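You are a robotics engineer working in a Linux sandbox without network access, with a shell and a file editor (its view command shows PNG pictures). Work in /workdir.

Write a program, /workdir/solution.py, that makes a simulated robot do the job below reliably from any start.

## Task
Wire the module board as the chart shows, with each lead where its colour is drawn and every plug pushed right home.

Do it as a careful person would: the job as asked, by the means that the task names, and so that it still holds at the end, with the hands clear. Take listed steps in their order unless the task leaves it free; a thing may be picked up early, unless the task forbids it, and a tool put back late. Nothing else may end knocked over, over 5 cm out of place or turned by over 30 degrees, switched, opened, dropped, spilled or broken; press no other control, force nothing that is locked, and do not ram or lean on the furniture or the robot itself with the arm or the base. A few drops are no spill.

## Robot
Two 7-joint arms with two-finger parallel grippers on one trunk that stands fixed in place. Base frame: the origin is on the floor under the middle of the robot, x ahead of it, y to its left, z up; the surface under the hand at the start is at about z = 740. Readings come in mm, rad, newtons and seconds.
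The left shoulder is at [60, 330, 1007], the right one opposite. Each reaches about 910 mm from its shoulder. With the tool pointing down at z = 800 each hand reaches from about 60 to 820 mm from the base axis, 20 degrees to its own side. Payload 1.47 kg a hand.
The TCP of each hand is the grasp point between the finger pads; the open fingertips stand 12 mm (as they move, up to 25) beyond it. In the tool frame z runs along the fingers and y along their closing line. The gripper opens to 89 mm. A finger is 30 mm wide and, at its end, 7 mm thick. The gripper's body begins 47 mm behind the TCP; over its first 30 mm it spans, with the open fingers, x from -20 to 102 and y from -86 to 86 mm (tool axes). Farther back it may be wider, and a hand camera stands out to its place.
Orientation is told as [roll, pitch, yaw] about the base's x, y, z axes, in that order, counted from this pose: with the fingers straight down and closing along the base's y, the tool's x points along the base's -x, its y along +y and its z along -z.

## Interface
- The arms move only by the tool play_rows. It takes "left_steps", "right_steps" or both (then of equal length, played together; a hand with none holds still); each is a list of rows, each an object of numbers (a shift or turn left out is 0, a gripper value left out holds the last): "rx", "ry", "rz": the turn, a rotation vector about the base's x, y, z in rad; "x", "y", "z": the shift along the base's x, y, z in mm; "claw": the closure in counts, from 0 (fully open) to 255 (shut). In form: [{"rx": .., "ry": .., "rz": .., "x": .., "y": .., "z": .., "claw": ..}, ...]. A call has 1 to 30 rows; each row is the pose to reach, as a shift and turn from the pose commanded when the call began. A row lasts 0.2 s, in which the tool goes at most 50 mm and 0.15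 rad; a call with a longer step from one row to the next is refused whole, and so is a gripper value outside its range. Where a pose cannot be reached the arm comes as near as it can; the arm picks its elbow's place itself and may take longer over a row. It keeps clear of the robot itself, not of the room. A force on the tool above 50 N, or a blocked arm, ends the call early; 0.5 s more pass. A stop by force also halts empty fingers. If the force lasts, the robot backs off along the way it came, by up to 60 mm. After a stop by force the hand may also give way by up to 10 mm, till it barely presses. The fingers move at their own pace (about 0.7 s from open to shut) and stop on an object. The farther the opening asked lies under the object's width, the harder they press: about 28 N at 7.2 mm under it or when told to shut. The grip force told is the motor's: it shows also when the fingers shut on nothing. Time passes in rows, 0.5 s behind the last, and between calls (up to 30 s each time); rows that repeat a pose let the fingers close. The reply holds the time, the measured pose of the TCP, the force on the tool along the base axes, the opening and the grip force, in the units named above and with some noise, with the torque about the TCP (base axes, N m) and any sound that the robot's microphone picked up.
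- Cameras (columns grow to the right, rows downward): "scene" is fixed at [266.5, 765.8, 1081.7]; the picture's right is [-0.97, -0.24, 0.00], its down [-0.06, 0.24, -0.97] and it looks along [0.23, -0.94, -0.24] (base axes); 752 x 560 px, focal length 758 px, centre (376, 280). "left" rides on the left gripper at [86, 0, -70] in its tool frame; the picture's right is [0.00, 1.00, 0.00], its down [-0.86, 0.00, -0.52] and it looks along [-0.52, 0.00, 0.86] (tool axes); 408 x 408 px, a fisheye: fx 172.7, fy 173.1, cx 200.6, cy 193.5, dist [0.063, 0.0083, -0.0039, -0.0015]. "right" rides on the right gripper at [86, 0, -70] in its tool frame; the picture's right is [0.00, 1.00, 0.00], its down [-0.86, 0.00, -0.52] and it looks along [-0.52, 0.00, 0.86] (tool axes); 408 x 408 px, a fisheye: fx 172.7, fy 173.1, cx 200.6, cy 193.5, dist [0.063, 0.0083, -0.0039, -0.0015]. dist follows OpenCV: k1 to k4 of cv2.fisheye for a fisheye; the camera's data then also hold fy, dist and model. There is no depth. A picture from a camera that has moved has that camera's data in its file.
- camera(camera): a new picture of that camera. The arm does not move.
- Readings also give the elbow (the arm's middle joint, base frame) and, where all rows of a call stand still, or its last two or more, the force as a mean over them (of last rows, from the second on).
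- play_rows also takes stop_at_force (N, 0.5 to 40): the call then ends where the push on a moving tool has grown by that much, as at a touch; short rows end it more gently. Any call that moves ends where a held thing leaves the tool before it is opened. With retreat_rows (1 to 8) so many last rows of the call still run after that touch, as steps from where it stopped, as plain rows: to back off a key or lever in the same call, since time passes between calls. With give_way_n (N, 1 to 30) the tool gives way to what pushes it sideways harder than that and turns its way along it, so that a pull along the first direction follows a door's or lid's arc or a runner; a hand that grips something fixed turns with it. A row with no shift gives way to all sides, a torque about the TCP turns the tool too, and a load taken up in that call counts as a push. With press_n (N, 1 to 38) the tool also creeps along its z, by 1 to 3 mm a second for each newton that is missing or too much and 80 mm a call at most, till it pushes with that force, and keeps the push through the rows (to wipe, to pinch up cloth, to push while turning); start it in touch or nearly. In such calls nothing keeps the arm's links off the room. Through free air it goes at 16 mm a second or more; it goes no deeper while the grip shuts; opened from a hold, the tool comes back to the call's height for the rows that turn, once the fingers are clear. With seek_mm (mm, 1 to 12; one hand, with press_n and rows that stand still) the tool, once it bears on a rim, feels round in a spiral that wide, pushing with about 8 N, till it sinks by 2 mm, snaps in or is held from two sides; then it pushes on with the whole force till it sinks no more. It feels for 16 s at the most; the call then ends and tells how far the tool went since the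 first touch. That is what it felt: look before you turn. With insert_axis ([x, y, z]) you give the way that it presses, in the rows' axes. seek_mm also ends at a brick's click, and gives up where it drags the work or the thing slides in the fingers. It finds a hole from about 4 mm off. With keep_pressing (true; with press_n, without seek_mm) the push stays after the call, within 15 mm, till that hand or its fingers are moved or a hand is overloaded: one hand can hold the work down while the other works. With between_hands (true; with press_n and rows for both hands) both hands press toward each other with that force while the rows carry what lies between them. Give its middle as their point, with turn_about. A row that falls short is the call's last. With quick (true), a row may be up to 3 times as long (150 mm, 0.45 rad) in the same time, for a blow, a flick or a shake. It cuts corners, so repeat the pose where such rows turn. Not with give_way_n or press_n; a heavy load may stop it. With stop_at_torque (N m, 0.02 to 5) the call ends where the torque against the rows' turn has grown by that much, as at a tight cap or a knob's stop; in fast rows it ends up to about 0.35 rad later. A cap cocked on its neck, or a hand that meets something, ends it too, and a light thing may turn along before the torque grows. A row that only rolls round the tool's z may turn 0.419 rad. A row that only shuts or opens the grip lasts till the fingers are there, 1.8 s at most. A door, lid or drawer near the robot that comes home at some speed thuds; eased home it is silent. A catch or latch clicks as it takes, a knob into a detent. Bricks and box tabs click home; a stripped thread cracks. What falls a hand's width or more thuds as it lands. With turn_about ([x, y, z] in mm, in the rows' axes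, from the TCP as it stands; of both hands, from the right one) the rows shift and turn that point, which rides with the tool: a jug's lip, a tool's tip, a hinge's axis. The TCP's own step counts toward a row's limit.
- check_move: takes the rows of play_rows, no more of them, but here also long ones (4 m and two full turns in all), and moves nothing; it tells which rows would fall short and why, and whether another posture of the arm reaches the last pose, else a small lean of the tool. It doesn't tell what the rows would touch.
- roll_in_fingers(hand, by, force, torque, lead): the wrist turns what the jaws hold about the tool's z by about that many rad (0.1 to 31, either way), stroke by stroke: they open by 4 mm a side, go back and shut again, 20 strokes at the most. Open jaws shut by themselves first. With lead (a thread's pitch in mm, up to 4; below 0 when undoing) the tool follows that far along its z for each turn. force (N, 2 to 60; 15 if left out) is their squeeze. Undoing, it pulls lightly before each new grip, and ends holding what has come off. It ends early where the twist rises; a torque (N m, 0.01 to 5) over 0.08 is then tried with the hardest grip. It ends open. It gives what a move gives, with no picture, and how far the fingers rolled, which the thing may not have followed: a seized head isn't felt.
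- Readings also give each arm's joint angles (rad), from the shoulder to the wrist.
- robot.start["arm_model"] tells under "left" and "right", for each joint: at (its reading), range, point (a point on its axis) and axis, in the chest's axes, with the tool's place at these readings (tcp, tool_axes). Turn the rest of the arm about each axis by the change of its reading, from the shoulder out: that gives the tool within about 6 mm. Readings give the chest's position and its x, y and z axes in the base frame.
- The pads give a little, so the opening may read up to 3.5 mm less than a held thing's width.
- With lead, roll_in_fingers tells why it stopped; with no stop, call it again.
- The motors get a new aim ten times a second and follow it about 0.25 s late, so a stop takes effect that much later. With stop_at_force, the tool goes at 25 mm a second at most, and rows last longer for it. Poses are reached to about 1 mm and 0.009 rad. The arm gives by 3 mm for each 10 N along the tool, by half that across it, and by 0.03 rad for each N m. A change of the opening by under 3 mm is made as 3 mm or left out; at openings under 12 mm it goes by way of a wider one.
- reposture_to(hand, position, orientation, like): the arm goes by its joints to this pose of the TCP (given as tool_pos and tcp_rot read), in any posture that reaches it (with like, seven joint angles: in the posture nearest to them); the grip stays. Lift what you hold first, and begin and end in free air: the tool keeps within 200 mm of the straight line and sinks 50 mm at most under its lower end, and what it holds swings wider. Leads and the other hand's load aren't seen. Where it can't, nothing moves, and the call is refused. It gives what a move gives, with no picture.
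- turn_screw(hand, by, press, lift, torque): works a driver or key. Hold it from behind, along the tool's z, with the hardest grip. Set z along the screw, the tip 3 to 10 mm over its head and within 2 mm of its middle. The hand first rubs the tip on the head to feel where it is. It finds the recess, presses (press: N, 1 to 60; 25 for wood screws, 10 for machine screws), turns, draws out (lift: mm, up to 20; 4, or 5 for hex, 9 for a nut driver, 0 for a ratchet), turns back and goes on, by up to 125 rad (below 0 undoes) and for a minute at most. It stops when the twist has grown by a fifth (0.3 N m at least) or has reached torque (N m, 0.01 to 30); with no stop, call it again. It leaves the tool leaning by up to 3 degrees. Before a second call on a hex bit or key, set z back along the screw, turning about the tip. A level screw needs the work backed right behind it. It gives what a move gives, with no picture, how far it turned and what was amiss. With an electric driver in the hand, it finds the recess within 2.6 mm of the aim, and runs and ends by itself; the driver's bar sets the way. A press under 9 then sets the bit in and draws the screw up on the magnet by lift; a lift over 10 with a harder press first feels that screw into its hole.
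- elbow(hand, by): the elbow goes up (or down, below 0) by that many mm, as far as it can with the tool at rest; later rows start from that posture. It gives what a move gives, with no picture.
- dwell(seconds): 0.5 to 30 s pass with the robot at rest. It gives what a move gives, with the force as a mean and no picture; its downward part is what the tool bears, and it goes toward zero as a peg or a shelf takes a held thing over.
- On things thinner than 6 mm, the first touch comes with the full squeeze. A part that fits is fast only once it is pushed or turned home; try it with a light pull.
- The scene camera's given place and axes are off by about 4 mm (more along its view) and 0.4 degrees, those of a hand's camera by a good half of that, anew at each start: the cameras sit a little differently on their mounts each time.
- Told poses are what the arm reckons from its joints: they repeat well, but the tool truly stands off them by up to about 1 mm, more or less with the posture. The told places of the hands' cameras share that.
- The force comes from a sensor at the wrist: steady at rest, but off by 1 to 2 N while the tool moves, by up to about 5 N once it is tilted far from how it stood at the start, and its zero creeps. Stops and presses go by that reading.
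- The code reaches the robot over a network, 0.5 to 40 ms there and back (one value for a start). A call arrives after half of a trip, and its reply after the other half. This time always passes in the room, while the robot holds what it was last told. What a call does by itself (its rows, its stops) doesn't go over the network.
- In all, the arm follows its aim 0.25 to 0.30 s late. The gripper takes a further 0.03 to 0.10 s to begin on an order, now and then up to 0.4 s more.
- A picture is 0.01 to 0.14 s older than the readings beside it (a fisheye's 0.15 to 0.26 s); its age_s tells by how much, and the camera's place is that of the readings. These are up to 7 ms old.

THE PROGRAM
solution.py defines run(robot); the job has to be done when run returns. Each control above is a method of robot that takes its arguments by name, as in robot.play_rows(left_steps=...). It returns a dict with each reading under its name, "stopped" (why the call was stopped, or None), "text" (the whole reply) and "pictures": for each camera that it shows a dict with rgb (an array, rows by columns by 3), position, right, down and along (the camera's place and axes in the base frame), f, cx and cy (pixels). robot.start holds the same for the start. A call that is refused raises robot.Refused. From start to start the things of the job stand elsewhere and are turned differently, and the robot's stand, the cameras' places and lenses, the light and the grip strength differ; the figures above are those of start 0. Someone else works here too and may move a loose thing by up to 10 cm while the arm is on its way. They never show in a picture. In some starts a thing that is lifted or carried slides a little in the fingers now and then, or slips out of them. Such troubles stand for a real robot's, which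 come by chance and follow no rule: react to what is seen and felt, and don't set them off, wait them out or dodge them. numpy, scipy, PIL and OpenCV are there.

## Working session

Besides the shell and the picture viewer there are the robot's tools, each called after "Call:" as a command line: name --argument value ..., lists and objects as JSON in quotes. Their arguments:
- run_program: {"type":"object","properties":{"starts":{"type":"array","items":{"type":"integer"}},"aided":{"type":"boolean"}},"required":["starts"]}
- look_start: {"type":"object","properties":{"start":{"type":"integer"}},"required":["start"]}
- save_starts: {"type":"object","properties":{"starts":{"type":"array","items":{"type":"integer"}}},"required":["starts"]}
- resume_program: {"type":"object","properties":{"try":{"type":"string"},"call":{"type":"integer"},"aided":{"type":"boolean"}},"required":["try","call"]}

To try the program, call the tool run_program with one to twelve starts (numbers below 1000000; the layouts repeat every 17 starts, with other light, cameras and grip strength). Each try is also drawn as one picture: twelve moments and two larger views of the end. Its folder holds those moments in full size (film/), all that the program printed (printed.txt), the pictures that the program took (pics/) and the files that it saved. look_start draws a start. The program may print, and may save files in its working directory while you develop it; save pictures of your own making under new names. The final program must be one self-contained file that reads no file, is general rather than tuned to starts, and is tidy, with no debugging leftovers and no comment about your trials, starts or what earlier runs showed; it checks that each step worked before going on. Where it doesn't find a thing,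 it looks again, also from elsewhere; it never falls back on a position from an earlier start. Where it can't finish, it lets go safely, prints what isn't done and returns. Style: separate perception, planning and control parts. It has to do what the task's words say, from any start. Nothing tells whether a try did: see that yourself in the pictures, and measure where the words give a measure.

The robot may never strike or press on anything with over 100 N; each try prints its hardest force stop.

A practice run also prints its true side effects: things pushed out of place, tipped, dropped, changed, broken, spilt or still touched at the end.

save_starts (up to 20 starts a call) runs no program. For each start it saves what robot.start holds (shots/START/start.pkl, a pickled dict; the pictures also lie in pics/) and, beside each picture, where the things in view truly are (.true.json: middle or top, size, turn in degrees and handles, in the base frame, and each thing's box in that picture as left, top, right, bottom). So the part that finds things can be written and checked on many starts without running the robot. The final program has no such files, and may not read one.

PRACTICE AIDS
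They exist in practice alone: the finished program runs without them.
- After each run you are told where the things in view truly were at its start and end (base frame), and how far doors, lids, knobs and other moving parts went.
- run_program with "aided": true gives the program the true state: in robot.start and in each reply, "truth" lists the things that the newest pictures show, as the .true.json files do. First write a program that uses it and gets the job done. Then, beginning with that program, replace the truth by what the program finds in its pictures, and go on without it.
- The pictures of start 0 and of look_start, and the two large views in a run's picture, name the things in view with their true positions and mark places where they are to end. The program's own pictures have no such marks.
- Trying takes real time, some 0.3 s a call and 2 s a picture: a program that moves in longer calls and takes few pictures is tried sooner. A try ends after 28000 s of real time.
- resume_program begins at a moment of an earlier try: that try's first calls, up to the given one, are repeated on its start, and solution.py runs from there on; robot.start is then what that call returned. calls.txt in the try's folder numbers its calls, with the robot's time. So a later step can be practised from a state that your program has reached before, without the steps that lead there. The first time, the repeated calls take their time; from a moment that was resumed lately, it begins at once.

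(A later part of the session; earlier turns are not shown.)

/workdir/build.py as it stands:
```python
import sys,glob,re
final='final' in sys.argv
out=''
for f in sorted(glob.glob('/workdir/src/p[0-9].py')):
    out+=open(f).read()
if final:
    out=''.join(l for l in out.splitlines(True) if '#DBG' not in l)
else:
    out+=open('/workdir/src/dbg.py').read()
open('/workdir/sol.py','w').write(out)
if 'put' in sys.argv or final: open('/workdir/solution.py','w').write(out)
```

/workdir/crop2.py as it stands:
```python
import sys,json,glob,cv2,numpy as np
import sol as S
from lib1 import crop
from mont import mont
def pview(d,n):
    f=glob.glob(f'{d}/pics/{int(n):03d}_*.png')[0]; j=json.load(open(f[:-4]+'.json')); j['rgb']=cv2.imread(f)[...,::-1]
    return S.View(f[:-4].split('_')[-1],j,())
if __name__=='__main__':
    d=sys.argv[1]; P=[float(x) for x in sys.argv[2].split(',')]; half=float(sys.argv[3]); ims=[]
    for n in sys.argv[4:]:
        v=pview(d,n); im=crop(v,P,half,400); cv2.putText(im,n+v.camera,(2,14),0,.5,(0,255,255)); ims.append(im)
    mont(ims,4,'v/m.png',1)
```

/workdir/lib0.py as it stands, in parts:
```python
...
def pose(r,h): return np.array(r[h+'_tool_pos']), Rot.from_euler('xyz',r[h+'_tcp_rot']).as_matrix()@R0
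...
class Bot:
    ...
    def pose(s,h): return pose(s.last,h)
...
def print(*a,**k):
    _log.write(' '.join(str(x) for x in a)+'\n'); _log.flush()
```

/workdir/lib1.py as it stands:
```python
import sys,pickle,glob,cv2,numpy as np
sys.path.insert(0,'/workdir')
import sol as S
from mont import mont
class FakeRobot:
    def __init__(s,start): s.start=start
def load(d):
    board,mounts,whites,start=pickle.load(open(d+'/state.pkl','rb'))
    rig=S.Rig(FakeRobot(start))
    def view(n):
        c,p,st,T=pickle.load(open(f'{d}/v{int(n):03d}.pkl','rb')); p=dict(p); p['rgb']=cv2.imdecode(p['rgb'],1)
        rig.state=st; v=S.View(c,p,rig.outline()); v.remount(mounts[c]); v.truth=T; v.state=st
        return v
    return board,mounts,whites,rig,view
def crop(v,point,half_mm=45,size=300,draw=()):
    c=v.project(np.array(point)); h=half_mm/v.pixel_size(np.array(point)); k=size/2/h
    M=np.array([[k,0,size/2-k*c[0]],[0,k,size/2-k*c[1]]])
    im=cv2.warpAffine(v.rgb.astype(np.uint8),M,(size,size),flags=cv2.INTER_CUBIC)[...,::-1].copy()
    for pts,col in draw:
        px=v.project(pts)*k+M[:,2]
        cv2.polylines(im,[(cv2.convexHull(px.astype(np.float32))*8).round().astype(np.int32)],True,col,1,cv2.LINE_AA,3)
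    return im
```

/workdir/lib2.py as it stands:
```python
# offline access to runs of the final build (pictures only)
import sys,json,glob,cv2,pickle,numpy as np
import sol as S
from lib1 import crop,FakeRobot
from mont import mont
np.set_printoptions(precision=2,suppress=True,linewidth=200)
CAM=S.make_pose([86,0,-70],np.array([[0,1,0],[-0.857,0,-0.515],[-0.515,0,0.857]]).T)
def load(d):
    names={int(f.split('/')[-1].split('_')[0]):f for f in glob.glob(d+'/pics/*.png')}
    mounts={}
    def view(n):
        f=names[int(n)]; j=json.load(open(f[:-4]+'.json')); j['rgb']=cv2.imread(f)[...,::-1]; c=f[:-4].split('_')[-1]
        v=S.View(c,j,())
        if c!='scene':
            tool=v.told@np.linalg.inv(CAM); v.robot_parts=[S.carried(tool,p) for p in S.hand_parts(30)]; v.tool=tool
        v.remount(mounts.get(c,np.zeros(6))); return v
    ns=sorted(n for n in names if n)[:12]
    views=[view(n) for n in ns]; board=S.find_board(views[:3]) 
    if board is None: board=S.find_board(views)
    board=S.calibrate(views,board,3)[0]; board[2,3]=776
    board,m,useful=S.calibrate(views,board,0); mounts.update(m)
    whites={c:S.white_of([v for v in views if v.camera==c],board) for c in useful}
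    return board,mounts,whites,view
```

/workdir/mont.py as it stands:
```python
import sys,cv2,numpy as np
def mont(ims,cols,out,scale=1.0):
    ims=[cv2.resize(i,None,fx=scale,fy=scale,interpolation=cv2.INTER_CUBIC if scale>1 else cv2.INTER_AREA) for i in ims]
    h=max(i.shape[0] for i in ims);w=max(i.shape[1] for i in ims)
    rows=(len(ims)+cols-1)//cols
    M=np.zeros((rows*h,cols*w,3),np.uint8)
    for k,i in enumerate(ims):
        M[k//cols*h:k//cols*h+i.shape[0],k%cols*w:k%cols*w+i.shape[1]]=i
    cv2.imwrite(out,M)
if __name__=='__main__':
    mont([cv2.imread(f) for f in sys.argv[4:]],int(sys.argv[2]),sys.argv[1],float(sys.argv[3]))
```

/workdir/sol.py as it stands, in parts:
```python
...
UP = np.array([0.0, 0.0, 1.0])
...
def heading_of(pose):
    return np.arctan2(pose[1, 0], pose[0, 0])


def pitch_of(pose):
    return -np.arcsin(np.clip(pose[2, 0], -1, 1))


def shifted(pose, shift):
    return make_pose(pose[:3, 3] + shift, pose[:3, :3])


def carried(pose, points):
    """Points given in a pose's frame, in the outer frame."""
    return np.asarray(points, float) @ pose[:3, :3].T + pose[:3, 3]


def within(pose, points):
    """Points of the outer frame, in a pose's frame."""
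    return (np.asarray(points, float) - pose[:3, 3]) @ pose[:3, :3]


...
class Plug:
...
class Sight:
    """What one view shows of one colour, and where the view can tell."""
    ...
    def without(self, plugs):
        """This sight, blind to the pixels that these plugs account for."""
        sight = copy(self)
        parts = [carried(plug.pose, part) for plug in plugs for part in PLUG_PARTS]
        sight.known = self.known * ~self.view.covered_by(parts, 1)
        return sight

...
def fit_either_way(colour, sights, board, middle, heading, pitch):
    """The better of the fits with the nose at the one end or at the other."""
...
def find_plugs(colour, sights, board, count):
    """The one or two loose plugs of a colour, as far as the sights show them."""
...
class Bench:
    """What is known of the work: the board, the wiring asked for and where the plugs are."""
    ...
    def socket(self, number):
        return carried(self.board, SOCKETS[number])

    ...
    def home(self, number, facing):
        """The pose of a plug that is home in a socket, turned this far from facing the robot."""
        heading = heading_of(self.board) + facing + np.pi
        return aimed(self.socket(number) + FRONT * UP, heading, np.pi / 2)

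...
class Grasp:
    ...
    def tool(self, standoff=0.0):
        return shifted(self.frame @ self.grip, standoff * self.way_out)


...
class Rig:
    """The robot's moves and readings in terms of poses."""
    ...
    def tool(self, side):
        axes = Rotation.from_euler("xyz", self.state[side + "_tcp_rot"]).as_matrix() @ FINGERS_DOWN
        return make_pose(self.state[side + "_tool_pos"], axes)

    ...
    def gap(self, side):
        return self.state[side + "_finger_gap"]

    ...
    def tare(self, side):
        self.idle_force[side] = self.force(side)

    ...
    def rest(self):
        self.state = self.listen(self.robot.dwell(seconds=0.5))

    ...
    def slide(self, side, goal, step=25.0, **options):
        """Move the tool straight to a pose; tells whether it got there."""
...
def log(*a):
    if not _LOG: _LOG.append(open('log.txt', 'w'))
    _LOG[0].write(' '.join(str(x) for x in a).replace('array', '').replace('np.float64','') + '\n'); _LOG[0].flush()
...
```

View /workdir/v/m.png

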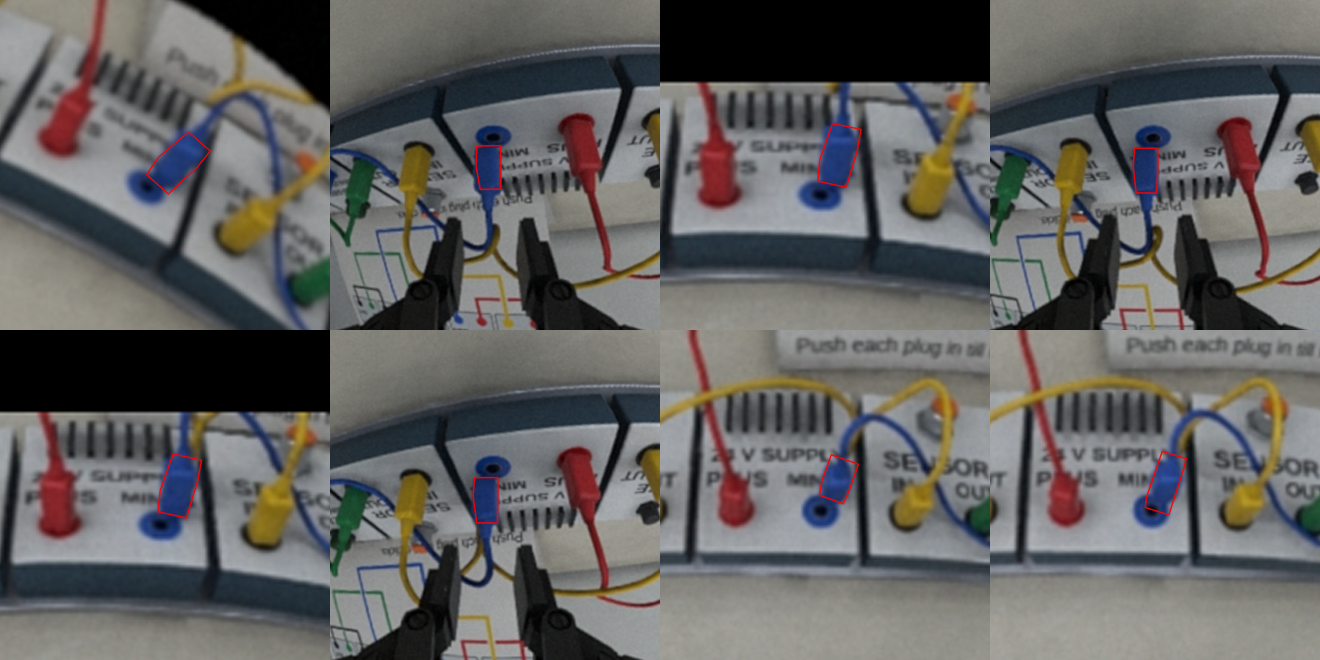

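```bash
cd /workdir && cat > t31.py <<'EOF'
from lib2 import *
board,mounts,whites,view=load('runs/043_start76')
b=S.Bench(board); b.wiring=tuple('red yellow red blue yellow green blue black green black'.split())
for k in range(10):
    if k!=3: b.seated[k]=S.Plug(b.wiring[k],b.home(k,0))
def sights(vs): return [S.Sight(v,'blue',whites[v.camera],board).without([b.seated[6]]) for v in vs if v.camera in whites]
ims=[]
def show(t,p): print('   ',t,S.within(board,p.middle).round(),'h%.0f p%.0f m%.2f'%(S.heading_of(p.pose)/S.DEG,S.pitch_of(p.pose)/S.DEG,p.match))
for ns in ([882,883],[882,887,891,883],[882,887,891,900,904,905],[904,905,912,916],[882,887,891,900,904,905,912,916],[976,980,984,988,992,995,996],[1019,1023,1027,1031,1035,1038,1039],[1122,1126,1130,1134,1138,1141,1142]):
    vs=[view(n) for n in ns]; ss=sights(vs)
    ps=S.find_plugs('blue',ss,board,1); print(ns)
    for p in ps: show('found',p)
    q=S.fit_either_way('blue',ss,board,b.socket(3)+[7,-5,25],180*S.DEG,80*S.DEG); show('steep',q)
    v=vs[-1] if vs[-1].camera=='scene' else vs[0]
    box=np.array([[x,y,z] for x in (S.REAR,S.FRONT) for y in (-7,7) for z in (-7,7)])
    ims.append(crop(v,b.socket(3)+[0,0,20],70,330,[(S.carried(p.pose,box),(0,0,255)) for p in ps]+[(S.carried(q.pose,box),(0,255,0))]))
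mont(ims,4,'v/m.png',1)
EOF
python3 t31.py
```

```text
[882, 883]
    found [15. 62. 13.] h-43 p14 m0.81
    steep [ 6. 70. 22.] h175 p81 m0.73
[882, 887, 891, 883]
    found [11. 66. 16.] h173 p67 m0.82
    steep [11. 66. 22.] h-168 p86 m0.84
[882, 887, 891, 900, 904, 905]
    found [13. 67. 18.] h-175 p53 m0.78
    steep [12. 67. 23.] h-164 p78 m0.81
[904, 905, 912, 916]
    found [20. 65. 11.] h-13 p-1 m0.89
    steep [ 8. 69. 22.] h174 p82 m0.87
[882, 887, 891, 900, 904, 905, 912, 916]
    found [10. 66. 17.] h107 p81 m0.83
    steep [11. 67. 20.] h173 p79 m0.84
[976, 980, 984, 988, 992, 995, 996]
    found [ 9. 68. 13.] h-14 p90 m0.83
    steep [ 9. 68. 17.] h-177 p88 m0.82
[1019, 1023, 1027, 1031, 1035, 1038, 1039]
    found [10. 68. 13.] h165 p89 m0.84
    steep [10. 68. 19.] h-176 p86 m0.84
[1122, 1126, 1130, 1134, 1138, 1141, 1142]
    found [11. 68. 13.] h6 p89 m0.84
    steep [10. 68. 18.] h-177 p86 m0.83
```

View /workdir/v/m.png

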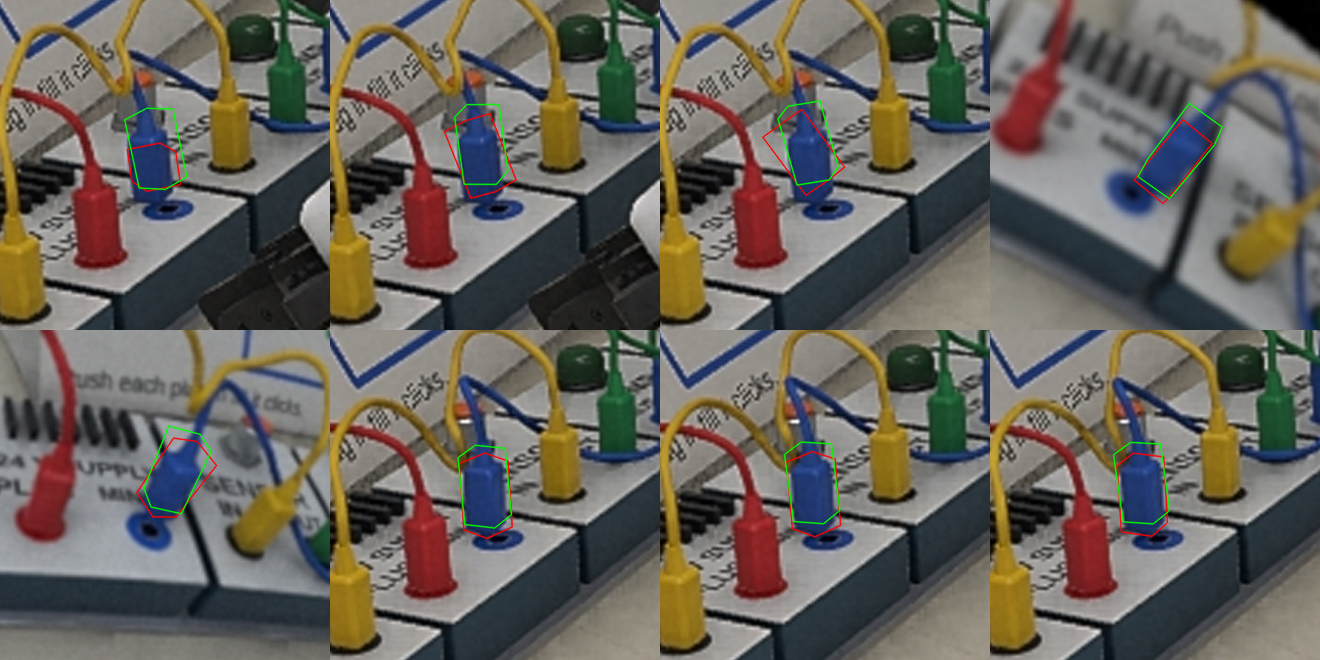

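```bash
cd /workdir && grep -n "" runs/039_start62/calls.txt | sed -n '66,82p' | tr '\n' ';'; python3 - <<'EOF'
s=open('/workdir/sol.py').read()
s+='''
def run(robot):
    rig = Rig.__new__(Rig); rig.robot, rig.state, rig.snapped, rig.popped, rig.idle_force = robot, robot.start, False, False, {}
    side = "left"
    rig.rest(); rig.tare(side)
    start = rig.tool(side)
    def say(t): print(t, (rig.tool(side)[:3, 3] - start[:3, 3]).round(1), rig.load(side).round(1), rig.gap(side), rig.snapped, rig.popped)
    for off in ([11, -7, 0], [13, 0, 0], [20, -7, 0]):
        rig.slide(side, shifted(start, off))
        for f in (4, 9, 18):
            rig.slide(side, shifted(start, off - 34 * UP), step=2, stop_at_force=f); rig.rest(); say((off, f))
        rig.slide(side, shifted(start, off), step=8, stop_at_force=8); rig.rest(); say("up")
'''
open('/workdir/solution.py','w').write(s)
EOF
```

```text
66:66 99.6 s play_rows;67:67 100.3 s play_rows;68:68 101.5 s reposture_to;69:69 102.8 s reposture_to;70:70 104.0 s reposture_to;71:71 105.4 s reposture_to;72:72 106.9 s reposture_to;73:73 107.9 s reposture_to;74:74 109.3 s reposture_to;75:75 111.0 s reposture_to;76:76 112.9 s reposture_to;77:77 113.9 s reposture_to;78:78 114.9 s dwell;79:79 114.9 s camera;80:80 115.9 s dwell;81:81 117.3 s play_rows;82:82 120.7 s play_rows;
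```

Call:
resume_program --try "039_start62" --call 78 --aided true

```text
start 62: the program ran to its end; ended at 154 s after 28 calls; force stops 0; side effects: wt blue lead a is still touched; picture: runs/045_start62/film.png
truly, at the start (base frame, mm): red lead middle [533.0, 303.0, 743.0]; red plug middle [636.0, 294.0, 747.0], turned -108.0 degrees; red plug middle [622.0, 250.0, 747.0], turned -108.0 degrees; yellow lead middle [521.0, -61.0, 743.0]; yellow plug middle [625.0, -66.0, 747.0], turned -108.0 degrees; yellow plug middle [611.0, -111.0, 747.0], turned -105.0 degrees; green lead middle [471.0, -215.0, 743.0]; green plug middle [558.0, -160.0, 747.0], turned -71.0 degrees; green plug middle [573.0, -203.0, 747.0], turned -71.0 degrees; black lead middle [517.0, 140.0, 743.0]; black plug middle [618.0, 124.0, 747.0], turned -112.0 degrees; black plug middle [601.0, 81.0, 747.0], turned -112.0 degrees; blue lead middle [521.0, 4.0, 743.0]; blue plug middle [619.0, 33.0, 747.0], turned -85.0 degrees; blue plug middle [624.0, -12.0, 747.0], turned -90.0 degrees
truly, at the end (base frame, mm): red lead middle [533.0, 303.0, 743.0]; red plug middle [636.0, 294.0, 747.0], turned -108.0 degrees; red plug middle [622.0, 250.0, 747.0], turned -108.0 degrees; yellow lead middle [521.0, -61.0, 743.0]; yellow plug middle [625.0, -66.0, 747.0], turned -108.0 degrees; yellow plug middle [611.0, -111.0, 747.0], turned -105.0 degrees; green lead middle [471.0, -215.0, 743.0]; green plug middle [558.0, -160.0, 747.0], turned -71.0 degrees; green plug middle [573.0, -203.0, 747.0], turned -71.0 degrees; black lead middle [517.0, 140.0, 743.0]; black plug middle [618.0, 124.0, 747.0], turned -112.0 degrees; black plug middle [601.0, 81.0, 747.0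], turned -112.0 degrees; blue lead middle [735.0, 78.0, 807.0]; blue plug middle [722.0, 67.0, 819.0], turned 90.0 degrees; blue plug middle [608.0, 61.0, 753.0], turned 52.0 degrees; wiring chart middle [912.0, 11.0, 873.0], turned -92.0 degrees
([11, -7, 0], 4) [ 11.1  -7.4 -15.7] [0.2 0.1 0.6] 14.1 False False
([11, -7, 0], 9) [ 11.1  -7.5 -15.7] [-0.1  0.4  1. ] 14.1 False False
([11, -7, 0], 18) [ 11.3  -7.1 -15.9] [-0.1  0.2  2.5] 14.1 False False
up [10.7 -7.1 -1.2] [-0.   0.1 -0.2] 14.1 False False
([13, 0, 0], 4) [ 13.2   0.  -15.8] [0.  0.4 0.7] 14.1 False False
([13, 0, 0], 9) [ 13.4   0.  -15.8] [0.2 0.6 1.2] 14.1 False False
([13, 0, 0], 18) [ 13.5   0.1 -15.6] [ 0.7 -0.5  1.9] 14.1 False False
up [13.2  0.8 -1.1] [ 0.2  0.4 -0.1] 14.1 False False
([20, -7, 0], 4) [ 19.8  -7.4 -15.8] [0.3 0.2 0.8] 14.1 False False
([20, -7, 0], 9) [ 19.8  -7.6 -15.8] [0.1 0.2 1.3] 14.1 False False
([20, -7, 0], 18) [ 20.6  -6.9 -15.8] [ 0.1 -1.   2.5] 14.1 False False
up [19.4 -6.5 -0.7] [ 0.2  0.3 -0. ] 14.1 False False
```

```bash
cd /workdir && python3 build.py final && cat > t32.py <<'EOF'
import re,glob,sys,numpy as np
for d in sorted(glob.glob(sys.argv[1])):
    L=open(d+'/log.txt').read().split('\n')
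    for i,l in enumerate(L):
        if l.startswith('  TAMPED'):
            ms=L[i-4:i]
            try: F=[np.array(re.search(r' F \[([^]]*)\]',m).group(1).split(),float) for m in ms]
            except: continue
            st='stopped' in ms[1]
            mx=max(np.hypot(*f[:2]) for f in F); dz=min(f[2] for f in F)
            if st or mx>5 or dz<-5: print(d[-2:],ms[0].split()[0],'STOP' if st else '',ms[1].split()[2],*[f.round(0).astype(int) for f in F],l.strip())
EOF
python3 t32.py 'runs/040_start*' | cut -c1-130; grep -c TAMPED runs/040_start*/log.txt | awk -F: '{s+=$2} END{print s}'
```

```text
68 t=543.3 STOP rows2 [0 1 0] [-1  1 -4] [ 0  0 -3] [0 0 0] TAMPED 0.7 10.1
68 t=550.4  rows1 [ 0  1 -1] [-1  1 -5] [-1  1 -4] [0 0 0] TAMPED 0.8 9.5
68 t=1622.3 STOP rows1 [-1 -2 -1] [-1 -2 -4] [-1 -2 -3] [-1 -2  0] TAMPED 0.2 10.4
68 t=2100.0 STOP rows2 [1 2 0] [ 1  2 -2] [1 2 0] [0 1 0] TAMPED -0.2 10.4
71 t=680.2 STOP rows2 [1 1 4] [ 1  1 -2] [ 1  1 -2] [1 2 2] TAMPED 1.1 9.9
72 t=433.0 STOP rows2 [0 1 3] [-1  1 -3] [-1  0 -2] [-1  0  2] TAMPED 0.4 10.0
73 t=300.8 STOP rows2 [0 1 1] [0 0 0] [0 0 0] [0 0 1] TAMPED 0.4 9.9
74 t=602.1 STOP rows2 [1 1 0] [-1  0 -4] [ 0  0 -3] [0 0 1] TAMPED 0.7 9.9
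74 t=608.9  rows1 [0 1 0] [-1  1 -6] [-1  0 -7] [0 0 1] TAMPED 0.5 9.7
609
```

```bash
cd /workdir && cat > t33.py <<'EOF'
import sys,glob,json,cv2,numpy as np
import sol as S
from lib1 import crop
from mont import mont
from crop2 import pview
ims=[]
for a in sys.argv[1:]:
    d,P=a.split(':'); d='runs/'+d; P=np.array([float(x) for x in P.split(',')])
    ns=sorted(int(f.split('/')[-1].split('_')[0]) for f in glob.glob(d+'/pics/*.png'))[-10:]
    vs=[(n,pview(d,n)) for n in ns]
    hand=sorted([(np.linalg.norm(v.pose[:3,3]-P),n,v) for n,v in vs if v.camera!='scene'],key=lambda t:t[0])[:2]
    sc=[(0,n,v) for n,v in vs if v.camera=='scene']
    for _,n,v in hand+[sc[0],sc[-1]][:1]:
        im=crop(v,P,45,260); cv2.putText(im,d[-11:]+':%d'%n,(2,14),0,.45,(0,255,255)); ims.append(im)
mont(ims,6,'v/m.png',1)
EOF
python3 t33.py 043_start75:702,76,785 043_start80:602,172,785 043_start81:702,-24,785 040_start62:702,-122,785 040_start68:652,24,785 039_start62:702,24,785
```

```text
(no output)
```

View /workdir/v/m.png

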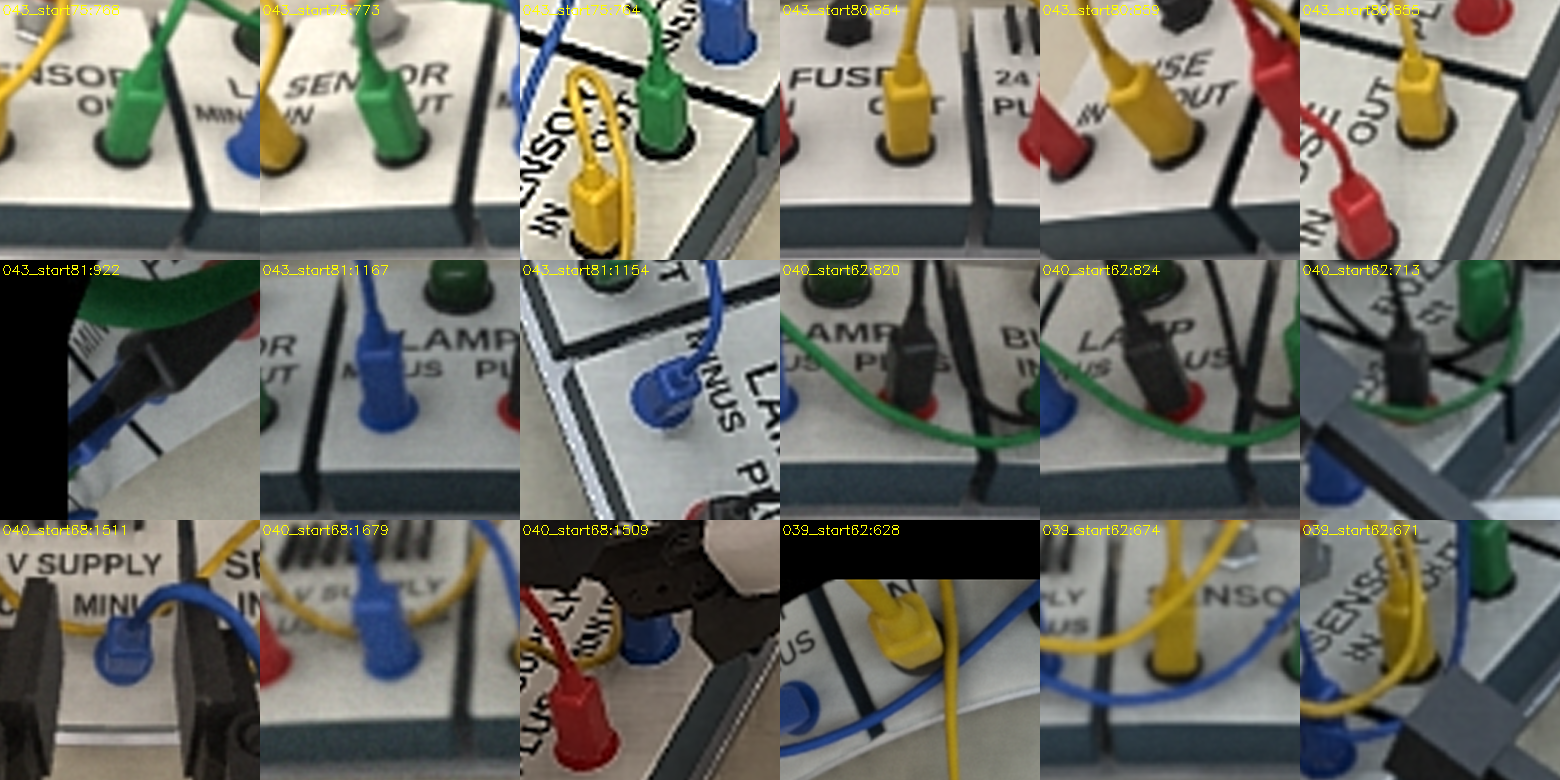

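```bash
cd /workdir && cmp solution.py old/final_043.py && echo same && wc -l solution.py && ls && ls -d */ | head -50
```

```text
same
2017 solution.py
ba0.py
build.py
cam0.py
crop2.py
e1.py
e2.py
e3.py
e30.py
e31.py
e4.py
e40.py
e41.py
e5.py
ed.py
lg.sh
lib0.py
lib1.py
lib2.py
lint.py
log.txt
mkexp.py
mont.py
old
pf.py
pics
runs
seatres0.pkl
seatres1.pkl
seats.pkl
seq.py
shots
sm.sh
sol.py
solution.py
src
start0
t.py
t1.py
t10.py
t11.py
t12.py
t13.py
t14.py
t15.py
t16.py
t17.py
t18.py
t19.py
t2.py
t20.py
t21.py
t22.py
t23.py
t24.py
t25.py
t26.py
t27.py
t28.py
t29.py
t3.py
t30.py
t31.py
t32.py
t33.py
t34.py
t35.py
t36.py
t4.py
t5.py
t6.py
t7.py
t8.py
t9.py
tl.py
v
vw.py
x1.py
x10.py
x11.py
x2.py
x3.py
x4.py
x5.py
x6.py
x7.py
x8.py
x9.py
old/
pics/
runs/
shots/
src/
start0/
v/
```

```bash
cd /workdir && grep -n "^def \|^class \|^    def \|^[A-Z_]* = " solution.py | head -300
```

```text
22:COLOURS = ("red", "yellow", "green", "blue", "black")
23:SIDES = {"left": 1, "right": -1}
24:OTHER_SIDE = {"left": "right", "right": "left"}
25:DEG = np.pi / 180
26:UP = np.array([0.0, 0.0, 1.0])
27:FINGERS_DOWN = np.diag([-1.0, 1.0, -1.0])
28:BENCH_HEIGHT = 740.0
33:CORD_LENGTH = 300.0
36:SOCKETS = np.array([[0.0, (2 - i // 2) * 98 + (-24 if i % 2 else 24), 0.0] for i in range(10)])
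37:RING_RADIUS = 11.0
38:BENCH = -36.0
39:MODULES = np.array([[-26.0, -243.0, BENCH], [84.0, 243.0, -1.0]])
40:BASE_PLATE = np.array([[-31.0, -265.0, BENCH], [90.0, 265.0, BENCH + 4]])
41:RAISED_PARTS = np.array([[42.0, -230.0, BENCH], [86.0, 230.0, 32.0]])
42:WORK_ZONE = np.array([[-305.0, -480.0, BENCH], [75.0, 450.0, 90.0]])
47:def unit(vectors):
52:def wrap(angle):
56:def rotation(vector):
60:def rotation_vector(matrix):
64:def make_pose(position, axes=np.eye(3)):
70:def aimed(position, heading, pitch=0.0, roll=0.0):
76:def heading_of(pose):
80:def pitch_of(pose):
84:def shifted(pose, shift):
88:def carried(pose, points):
93:def within(pose, points):
98:def distance(a, b):
102:def box_distance(points, box):
108:def prism(corners, y_from, y_to, step=11.0):
118:def block(x_from, x_to, y_from, y_to, z_from, z_to, step=11.0):
124:def hand_parts(gap):
138:def circle(x, radius, count=8):
143:def rounded_square(x, half, corner):
149:PLUG_PARTS = (np.vstack([rounded_square(x, BODY_HALF, 1.5) for x in (REAR, FRONT)]),
156:class Plug:
162:    def middle(self):
166:class Unfinished(Exception):
170:class Setback(Exception):
178:def sample(image, pixels):
187:def smoothstep(values, low, high):
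191:def colour_evidence(rgb, colour, free, span):
209:class View:
212:    def __init__(self, camera, picture, robot_parts=()):
224:    def remount(self, error):
228:    def project(self, points):
237:    def pixel_size(self, point):
240:    def covered_by(self, parts, margin):
250:    def free_pixels(self):
257:    def flattened(self, plane, xs, ys):
266:def find_rings(view, plane, xs, ys):
287:def find_board(views):
302:def sight_sockets(view, board):
310:def calibrate(views, board, height_spread):
317:    def unpack(scaled):
324:    def misses(scaled):
340:def white_of(views, board):
355:def read_chart(view, board, white):
384:def board_marks(colour):
398:class Sight:
401:    def __init__(self, view, colour, white, board):
408:    def without(self, plugs):
415:    def without_cords(self):
425:    def at(self, points):
430:    def weight(self, point):
436:def likely_middles(sights, board):
456:PROBES = np.array([(s, across, 1) for s in (-14, -3, 8) for across in (-4, 4)]
463:def plug_guesses(sights, board, middles):
487:def outline_distance(view, poses, pixels):
499:class Patch:
502:    def __init__(self, sight, poses):
519:    def outline(self, poses):
522:    def misses(self, poses):
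525:    def match(self, poses):
531:def patches_around(sights, poses):
535:def outline_match(sights, poses):
542:def fit_outline(sights, poses_of, spread):
557:def fit_lying(sights, poses):
564:def fit_plug(sights, board, middle, heading, pitch):
575:def oddness(board, pose):
583:def fit_either_way(colour, sights, board, middle, heading, pitch):
593:def find_touching(colour, sights, board, middles):
620:def surest_plug(colour, sights, board, middles):
636:def find_plugs(colour, sights, board, count):
654:def standing_match(sights, home):
668:NOSE_LENGTH = TIP - FRONT
672:TIGHTEST_ELBOW = 2.92
674:DETOURS = ((0, 0), (60, 0), (0, 60), (60, 60), (130, 60), (60, 130), (130, 130), (200, 200))
678:LEANS = {30: 0.0, 22: 0.5, 36: 0.9, 14: 1.5}
679:STEEPER_LEANS = {**LEANS, 44: 1.5}
680:MOVING_LEANS = {10: 0.0, 30: 0.3, -10: 0.3, -30: 0.6, -50: 1.0}
681:REACHES = ((5, OPEN, 0.0), (2.5, OPEN, 0.4), (0, OPEN, 0.8), (5, NARROW, 1.2), (0, NARROW, 2.0))
684:KEEP_OFF = (MODULES, BASE_PLATE, RAISED_PARTS,
691:class Arm:
694:    def __init__(self, start, side):
707:    def forward(self, joints):
717:    def cramp(self, joints, margin):
721:    def solve(self, tool, seed):
745:    def postures(self, tool):
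760:    def balls(self, joints):
769:def hand_points(gap):
773:def plug_clearance(points, plugs, cord=0.0):
787:class Bench:
795:    def socket(self, number):
798:    def sockets_of(self, colour):
801:    def open_sockets(self, colour):
804:    def other_end(self, plug):
809:    def anchored(self, plug):
813:    def home(self, number, facing):
818:    def clearance(self, points, besides=None):
825:    def loose_clearance(self, points, besides=None):
829:def arm_clearance(bench, arm, joints, obstacles):
837:def viewpoint(board, x, y, height, heading, lean, camera_turn):
843:def overhang(bench, tool):
849:def plan_transit(bench, arm, start, goal, obstacles):
853:    def room(joints):
859:    def clear(a, b):
866:    def raised(joints, height):
879:def grip_pose(lean, depth=0.0, advance=0.0, flipped=False):
889:class Grasp:
899:    def way_out(self):
902:    def tool(self, standoff=0.0):
907:class Job:
918:    def plug(self):
922:def grasp_cost(bench, grasp, wedging=1.0):
938:def find_grasps(bench, plug, leans, rolled=False, awkward=False):
961:def clean(grasps):
966:def end_grasps(bench, plug):
984:def jobs_toward(bench, grasp, socket, goal, cost):
986:    def tail_heading(frame):
1004:def landing_place(bench, colour, socket, goal):
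1018:def insertion_jobs(bench, plug, grasps, sockets):
1034:def open_places(bench, plug):
1050:def clearing_jobs(bench, plug, grasps):
1059:def socket_grasps(plug):
1065:def gauge_pose(plug):
1071:def sweep_poses(bench, start, goal, places, sense=0.0):
1080:def dangling_poses(bench, job, first, last):
1093:def carry_poses(bench, job):
1113:def follow(bench, arm, tools, joints, obstacles):
1128:def rehearse(bench, arm, job, obstacles):
1145:def cheapest(bench, arms, jobs):
1157:def nearer_first(point):
1161:def park_pose(side):
1166:def park_balls(arm):
1176:LOAD_STEPS = ((10, 0, 0), (14, 0, 0), (17, 0, 0), (19, 0, 0), (20, 0.5, 0), (20, 2, 0), (20, 4, 0),
1180:def floats(values):
1184:def as_row(move):
1188:def closure(gap):
1192:def move_between(start, goal):
1196:class Rig:
1199:    def __init__(self, robot):
1206:    def listen(self, reply):
1213:    def tool(self, side):
1217:    def joints(self, side):
1220:    def gap(self, side):
1223:    def force(self, side):
1226:    def tare(self, side):
1229:    def load(self, side):
1233:    def balls(self, side):
1239:    def holds(self, side, width=HELD_GAP):
1243:    def outline(self):
1254:    def rest(self):
1257:    def picture(self, camera):
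1264:    def play(self, side, rows, **options):
1269:    def slide(self, side, goal, step=25.0, **options):
1278:    def set_gap(self, side, gap):
1281:    def spread(self, side, by=30):
1286:    def nudge(self, side, shift, turn=np.zeros(3)):
1290:    def seek(self, side, radius=6):
1296:    def sweep(self, side, radius=9.0):
1306:    def rake(self, side, reach):
1317:    def work(self, side, mouth, way, done, lean=0.0):
1342:    def push(self, side, mouth, lean=0.0):
1346:    def pull(self, side, mouth, rise):
1357:    def tamp(self, side, gauge, force):
1368:    def is_caught(self, side):
1376:    def swing(self, side, joints, tool=None, free=lambda: True, splits=3):
1402:CALIBRATION_SPOTS = ((-70, 130, 150, -10, 10, 0), (-110, 60, 170, -20, 15, 90),
1404:CHART_SPOTS = ((-150, -20, 190, -10, 55, 180), (-230, 40, 160, 0, 65, 180))
1406:SURVEY_SPOTS = ((-245, 0, 135, 0, 28, 180), (-130, 0, 170, 0, 35, 180),
1411:SEATING_TOLERANCE = 1.0
1415:class Wiring:
1418:    def __init__(self, robot):
1430:    def move_to(self, side, tool, joints=None):
1447:    def park(self, side):
1451:    def work_with(self, side):
1456:    def let_go(self, side):
1471:    def withdraw(self, side):
1479:    def look(self, camera):
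1484:    def look_from(self, sides, spot):
1493:    def sights(self, views, colour, besides=None):
1500:    def locate_board(self):
1515:    def feel_height(self, side):
1532:    def calibrate_cameras(self, views):
1549:    def read_wiring(self, views):
1564:    def get_bearings(self):
1572:    def spot_plugs(self, views, colours):
1580:    def survey(self, spots):
1590:    def plan_for(self, plugs, clearing=False):
1608:    def seems_easy(self, plug):
1611:    def colours_to_do(self):
1615:    def choose(self):
1642:    def stand_off(self, job, standoff):
1650:    def close_in(self, job):
1667:    def alike(self, job, grasps):
1674:    def replan(self, job):
1682:    def take(self, job):
1703:    def take_flat(self, job):
1720:    def carry(self, job, route):
1736:    def lay_down(self, side, tool):
1741:    def take_back(self, job, passed, reason):
1750:    def enter(self, side, home, sweeping):
1767:    def shake_out(self, side, number, home, attempt):
1777:    def feel_seating(self, side, number):
1797:    def grip_afresh(self, side, grasp):
1808:    def clear_under(self, side, number, home, attempt):
1819:    def is_hindered(self, side, grasp):
1824:    def press_home(self, side, number, latched, expected=False):
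1862:    def plug_in(self, job):
1878:    def perform(self, job):
1914:    def feel_again(self, number, expected=True):
1926:    def inspect(self, numbers):
1948:    def attempt(self, job):
1958:    def take_stock(self):
1966:    def due_rechecks(self):
1970:    def wire(self):
1988:    def shortcomings(self):
2000:    def stand_clear(self):
2008:def run(robot):
```

```bash
cd /workdir && sed -n 1170,1400p solution.py
```

```text
# ======================================================================================
# Control
# ======================================================================================

TOUCHING_FORCE, TAMPING_FORCE, SEEKING_FORCE = 4.0, 9.0, 12.0
# The steps of a push or pull: the force, and how many degrees the plug is rocked ahead and aside.
LOAD_STEPS = ((10, 0, 0), (14, 0, 0), (17, 0, 0), (19, 0, 0), (20, 0.5, 0), (20, 2, 0), (20, 4, 0),
              (20, -2, 0), (20, 1, 2), (20, 1, -2), (24, 0, 0), (26, 2, 0), (26, 4, 0), (26, -3, 0))


def floats(values):
    return [float(value) for value in values]


def as_row(move):
    return dict(zip(("x", "y", "z", "rx", "ry", "rz"), floats(move)))


def closure(gap):
    return int(np.clip(255 * (1 - gap / 89), 0, 255))


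def move_between(start, goal):
    return np.r_[goal[:3, 3] - start[:3, 3], rotation_vector(goal[:3, :3] @ start[:3, :3].T)]


class Rig:
    """The robot's moves and readings in terms of poses."""

    def __init__(self, robot):
        self.robot = robot
        self.state = robot.start
        self.arms = {side: Arm(robot.start, side) for side in SIDES}
        self.snapped = self.popped = False
        self.idle_force = {}

    def listen(self, reply):
        """Note whether a reply tells of a plug snapping in or popping out, and hand it on."""
        heard = " ".join(line for line in reply["text"].splitlines() if line.startswith("heard"))
        self.snapped |= "snap" in heard
        self.popped |= "pop" in heard
        return reply

    def tool(self, side):
        axes = Rotation.from_euler("xyz", self.state[side + "_tcp_rot"]).as_matrix() @ FINGERS_DOWN
        return make_pose(self.state[side + "_tool_pos"], axes)

    def joints(self, side):
        return np.array(self.state[side + "_joint angles"])

    def gap(self, side):
        return self.state[side + "_finger_gap"]

    def force(self, side):
        return np.array(self.state.get(side + "_mean force", self.state[side + "_wrist_force"]))

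    def tare(self, side):
        self.idle_force[side] = self.force(side)

    def load(self, side):
        """The force on the tool since it was tared."""
        return self.force(side) - self.idle_force[side]

    def balls(self, side):
        """Balls that enclose an arm and its hand as they stand."""
        middles, radii = self.arms[side].balls(self.joints(side))
        hand = carried(self.tool(side), [[0, 0, -100], [0, 0, -30], [90, 0, -80]])
        return np.vstack([middles, hand]), np.r_[radii, 60, 65, 25]

    def holds(self, side, width=HELD_GAP):
        """Whether the jaws hold a part of a plug that is at least this wide."""
        return width - 2.5 < self.gap(side) < HELD_GAP * np.sqrt(2) + 1

    def outline(self):
        """The robot's hands and forearms as convex sets of points."""
        ball = unit([p for p in itertools.product((-1, 0, 1), repeat=3) if any(p)])
        parts = []
        for side, arm in self.arms.items():
            parts += [carried(self.tool(side), part) for part in hand_parts(round(self.gap(side)))]
            middles, radii = arm.balls(self.joints(side))
            balls = [middle + radius * ball for middle, radius in zip(middles, radii)]
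            parts += [np.vstack(pair) for pair in zip(balls, balls[1:])]
        return parts

    def rest(self):
        self.state = self.listen(self.robot.dwell(seconds=0.5))

    def picture(self, camera):
        """A picture of the robot at rest, and the robot's outline at that time."""
        if camera in SIDES:
            self.rest()
        reply = self.listen(self.robot.camera(camera=camera))
        return View(camera, reply["pictures"][camera], self.outline())

    def play(self, side, rows, **options):
        """Play rows on one hand; tells whether they ran to their end."""
        self.state = self.listen(self.robot.play_rows(**{side + "_steps": rows}, **options))
        return not self.state["stopped"]

    def slide(self, side, goal, step=25.0, **options):
        """Move the tool straight to a pose; tells whether it got there."""
        move = move_between(self.tool(side), goal)
        steps = max(np.linalg.norm(move[:3]) / step, np.linalg.norm(move[3:]) / 0.1)
        count = int(min(28, steps)) + 1
        rows = [as_row(move * k / count) for k in range(1, count + 1)]
        return (self.play(side, rows, **options)
                and distance(self.tool(side)[:3, 3], goal[:3, 3]) < 5)

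    def set_gap(self, side, gap):
        self.play(side, [{"claw": closure(gap)}] * 2)

    def spread(self, side, by=30):
        """Open the fingers wider while they bear on something, which rolls that aside."""
        gaps = self.gap(side) + np.linspace(3, by, 10)
        self.play(side, [{"claw": closure(gap)} for gap in gaps], press_n=4)

    def nudge(self, side, shift, turn=np.zeros(3)):
        """Change the tool's aim a little and rest there, so that the force reads as a mean."""
        return self.play(side, [as_row(np.r_[shift, turn])] * 3)

    def seek(self, side, radius=6):
        """Feel for the hole below the held plug; tells whether the nose sank in."""
        self.snapped = False
        return not self.play(side, [{}] * 7, press_n=SEEKING_FORCE, insert_axis=[0, 0, -1],
                             seek_mm=radius)

    def sweep(self, side, radius=9.0):
        """Draw the held plug's nose lightly round the spot below it, which brushes cords aside."""
        start = self.tool(side)
        self.nudge(side, [radius, 0, 0])
        rows = [as_row([radius * (np.cos(angle) - 1), radius * np.sin(angle), 0])
                for angle in np.linspace(-1, 3 * np.pi, 28).clip(0)]
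        self.play(side, rows, press_n=4, insert_axis=[0, 0, -1])
        self.nudge(side, 4 * UP)
        self.slide(side, shifted(start, (self.tool(side) - start)[2, 3] * UP), step=4)

    def rake(self, side, reach):
        """Draw the held plug's nose over the spot below it toward the robot, and any cord along."""
        start = shifted(self.tool(side), 6 * UP)
        ahead = unit(start[:3, 2] * [1, 1, 0])
        self.slide(side, shifted(start, 22 * ahead), stop_at_force=6)
        self.slide(side, shifted(self.tool(side), -26 * UP), step=3, stop_at_force=3)
        self.nudge(side, 0.5 * UP)
        self.slide(side, shifted(self.tool(side), -(22 + reach) * ahead), step=5, stop_at_force=6)
        self.slide(side, shifted(self.tool(side), 28 * UP), stop_at_force=6)
        self.slide(side, shifted(start, 10 * UP), stop_at_force=6)

    def work(self, side, mouth, way, done, lean=0.0):
        """Push (way 1) or pull (way -1) the held plug in its socket until done(); tells if it was.

        A plug passes the latch only when it stands straight, so the hand is kept from bending under
        the load, yields to side forces, and rocks a plug that sticks. It eases off at the end.
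        """
        start, aim = self.tool(side), np.zeros(6)
        forward = unit(np.cross(UP, start[:3, 2]))
        for wanted, ahead, aside in LOAD_STEPS:
            tool, force = self.tool(side), self.load(side)
            if done() or np.hypot(*force[:2]) > 20 or not self.holds(side):
                break
            rocking = (way * (lean + ahead) * forward + aside * np.cross(forward, UP)) * DEG
            turn = rotation_vector(rotation(rocking) @ start[:3, :3] @ tool[:3, :3].T)
            yielding = np.clip(0.25 * force[:2], -1.5, 1.5)
            loading = np.clip((force[2] - way * wanted) / 1.4, -4, 4)
            shift = np.r_[yielding, loading] + np.cross(turn, tool[:3, 3] - mouth)
            if not self.nudge(side, shift, turn):
                return False
            aim += np.r_[shift, turn]
        succeeded = done()
        self.play(side, [as_row(share * (move_between(start, self.tool(side)) - aim))
                         for share in (0.3, 0.6, 0.9, 0.9, 0.9)])
        return succeeded

    def push(self, side, mouth, lean=0.0):
        """Push the held plug into the socket at this mouth; tells whether it snapped in."""
        return self.work(side, mouth, 1, lambda: self.snapped, lean)

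    def pull(self, side, mouth, rise):
        """Draw the held plug so far up out of the socket at this mouth; tells whether it came."""
        start, popped = self.tool(side), self.popped
        came = self.work(side, mouth, -1,
                         lambda: (self.tool(side) - start)[2, 3] > min(rise, 6))
        left = rise - (self.tool(side) - start)[2, 3]
        if came and left > 1:
            came = self.slide(side, shifted(self.tool(side), left * UP), step=5, stop_at_force=10)
        self.snapped, self.popped = False, popped
        return came and self.holds(side)

    def tamp(self, side, gauge, force):
        """Press on a standing plug's shoulder; gives how far above the gauge pose the hand stopped.

        It gives None if the fingertips stuck on the boot or a cord, or slid off the shoulder.
        """
        self.set_gap(side, min(max(self.gap(side), HELD_GAP) + 6, NARROW + 4))
        self.slide(side, shifted(gauge, 9 * UP), stop_at_force=6)
        self.set_gap(side, ASTRIDE)
        self.slide(side, shifted(gauge, -9 * UP), step=1.2, stop_at_force=force)
        return (self.tool(side) - gauge)[2, 3] if abs(self.gap(side) - ASTRIDE) < 1.7 else None

    def is_caught(self, side):
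        """Whether the held plug resists being moved to either side, as it does in a socket."""
        across, forces = self.tool(side)[:3, 1], []
        for shift in (4, -8, 4):
            self.nudge(side, shift * across)
            forces.append(self.force(side) @ across)
        return forces[1] - forces[0] > 4

    def swing(self, side, joints, tool=None, free=lambda: True, splits=3):
        """Go by the joints to a posture, in short legs and while free(); tells if it got there."""
        arm, start = self.arms[side], self.joints(side)
        tool = arm.forward(joints)[0] if tool is None else tool
        if np.all(np.abs(joints - start) < [0.9, 0.9, 0.9, 0.9, 1.7, 1.2, 2.6]):
            angles = Rotation.from_matrix(tool[:3, :3] @ FINGERS_DOWN).as_euler("xyz")
            try:
                self.state = self.listen(self.robot.reposture_to(
                    hand=side, position=floats(tool[:3, 3]), orientation=floats(angles),
                    like=floats(joints)))
                return not self.state["stopped"] and free()
            except self.robot.Refused:
                splits -= 1
                if splits < 0:
                    arm.refused.append(joints)
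                    return False
        return (self.swing(side, (start + joints) / 2, None, free, splits)
                and self.swing(side, joints, tool, free, splits))


# ======================================================================================
# The job
# ======================================================================================

# Viewpoints: x, y, height over the bench, heading, lean, and the camera's turn about the fingers.
```

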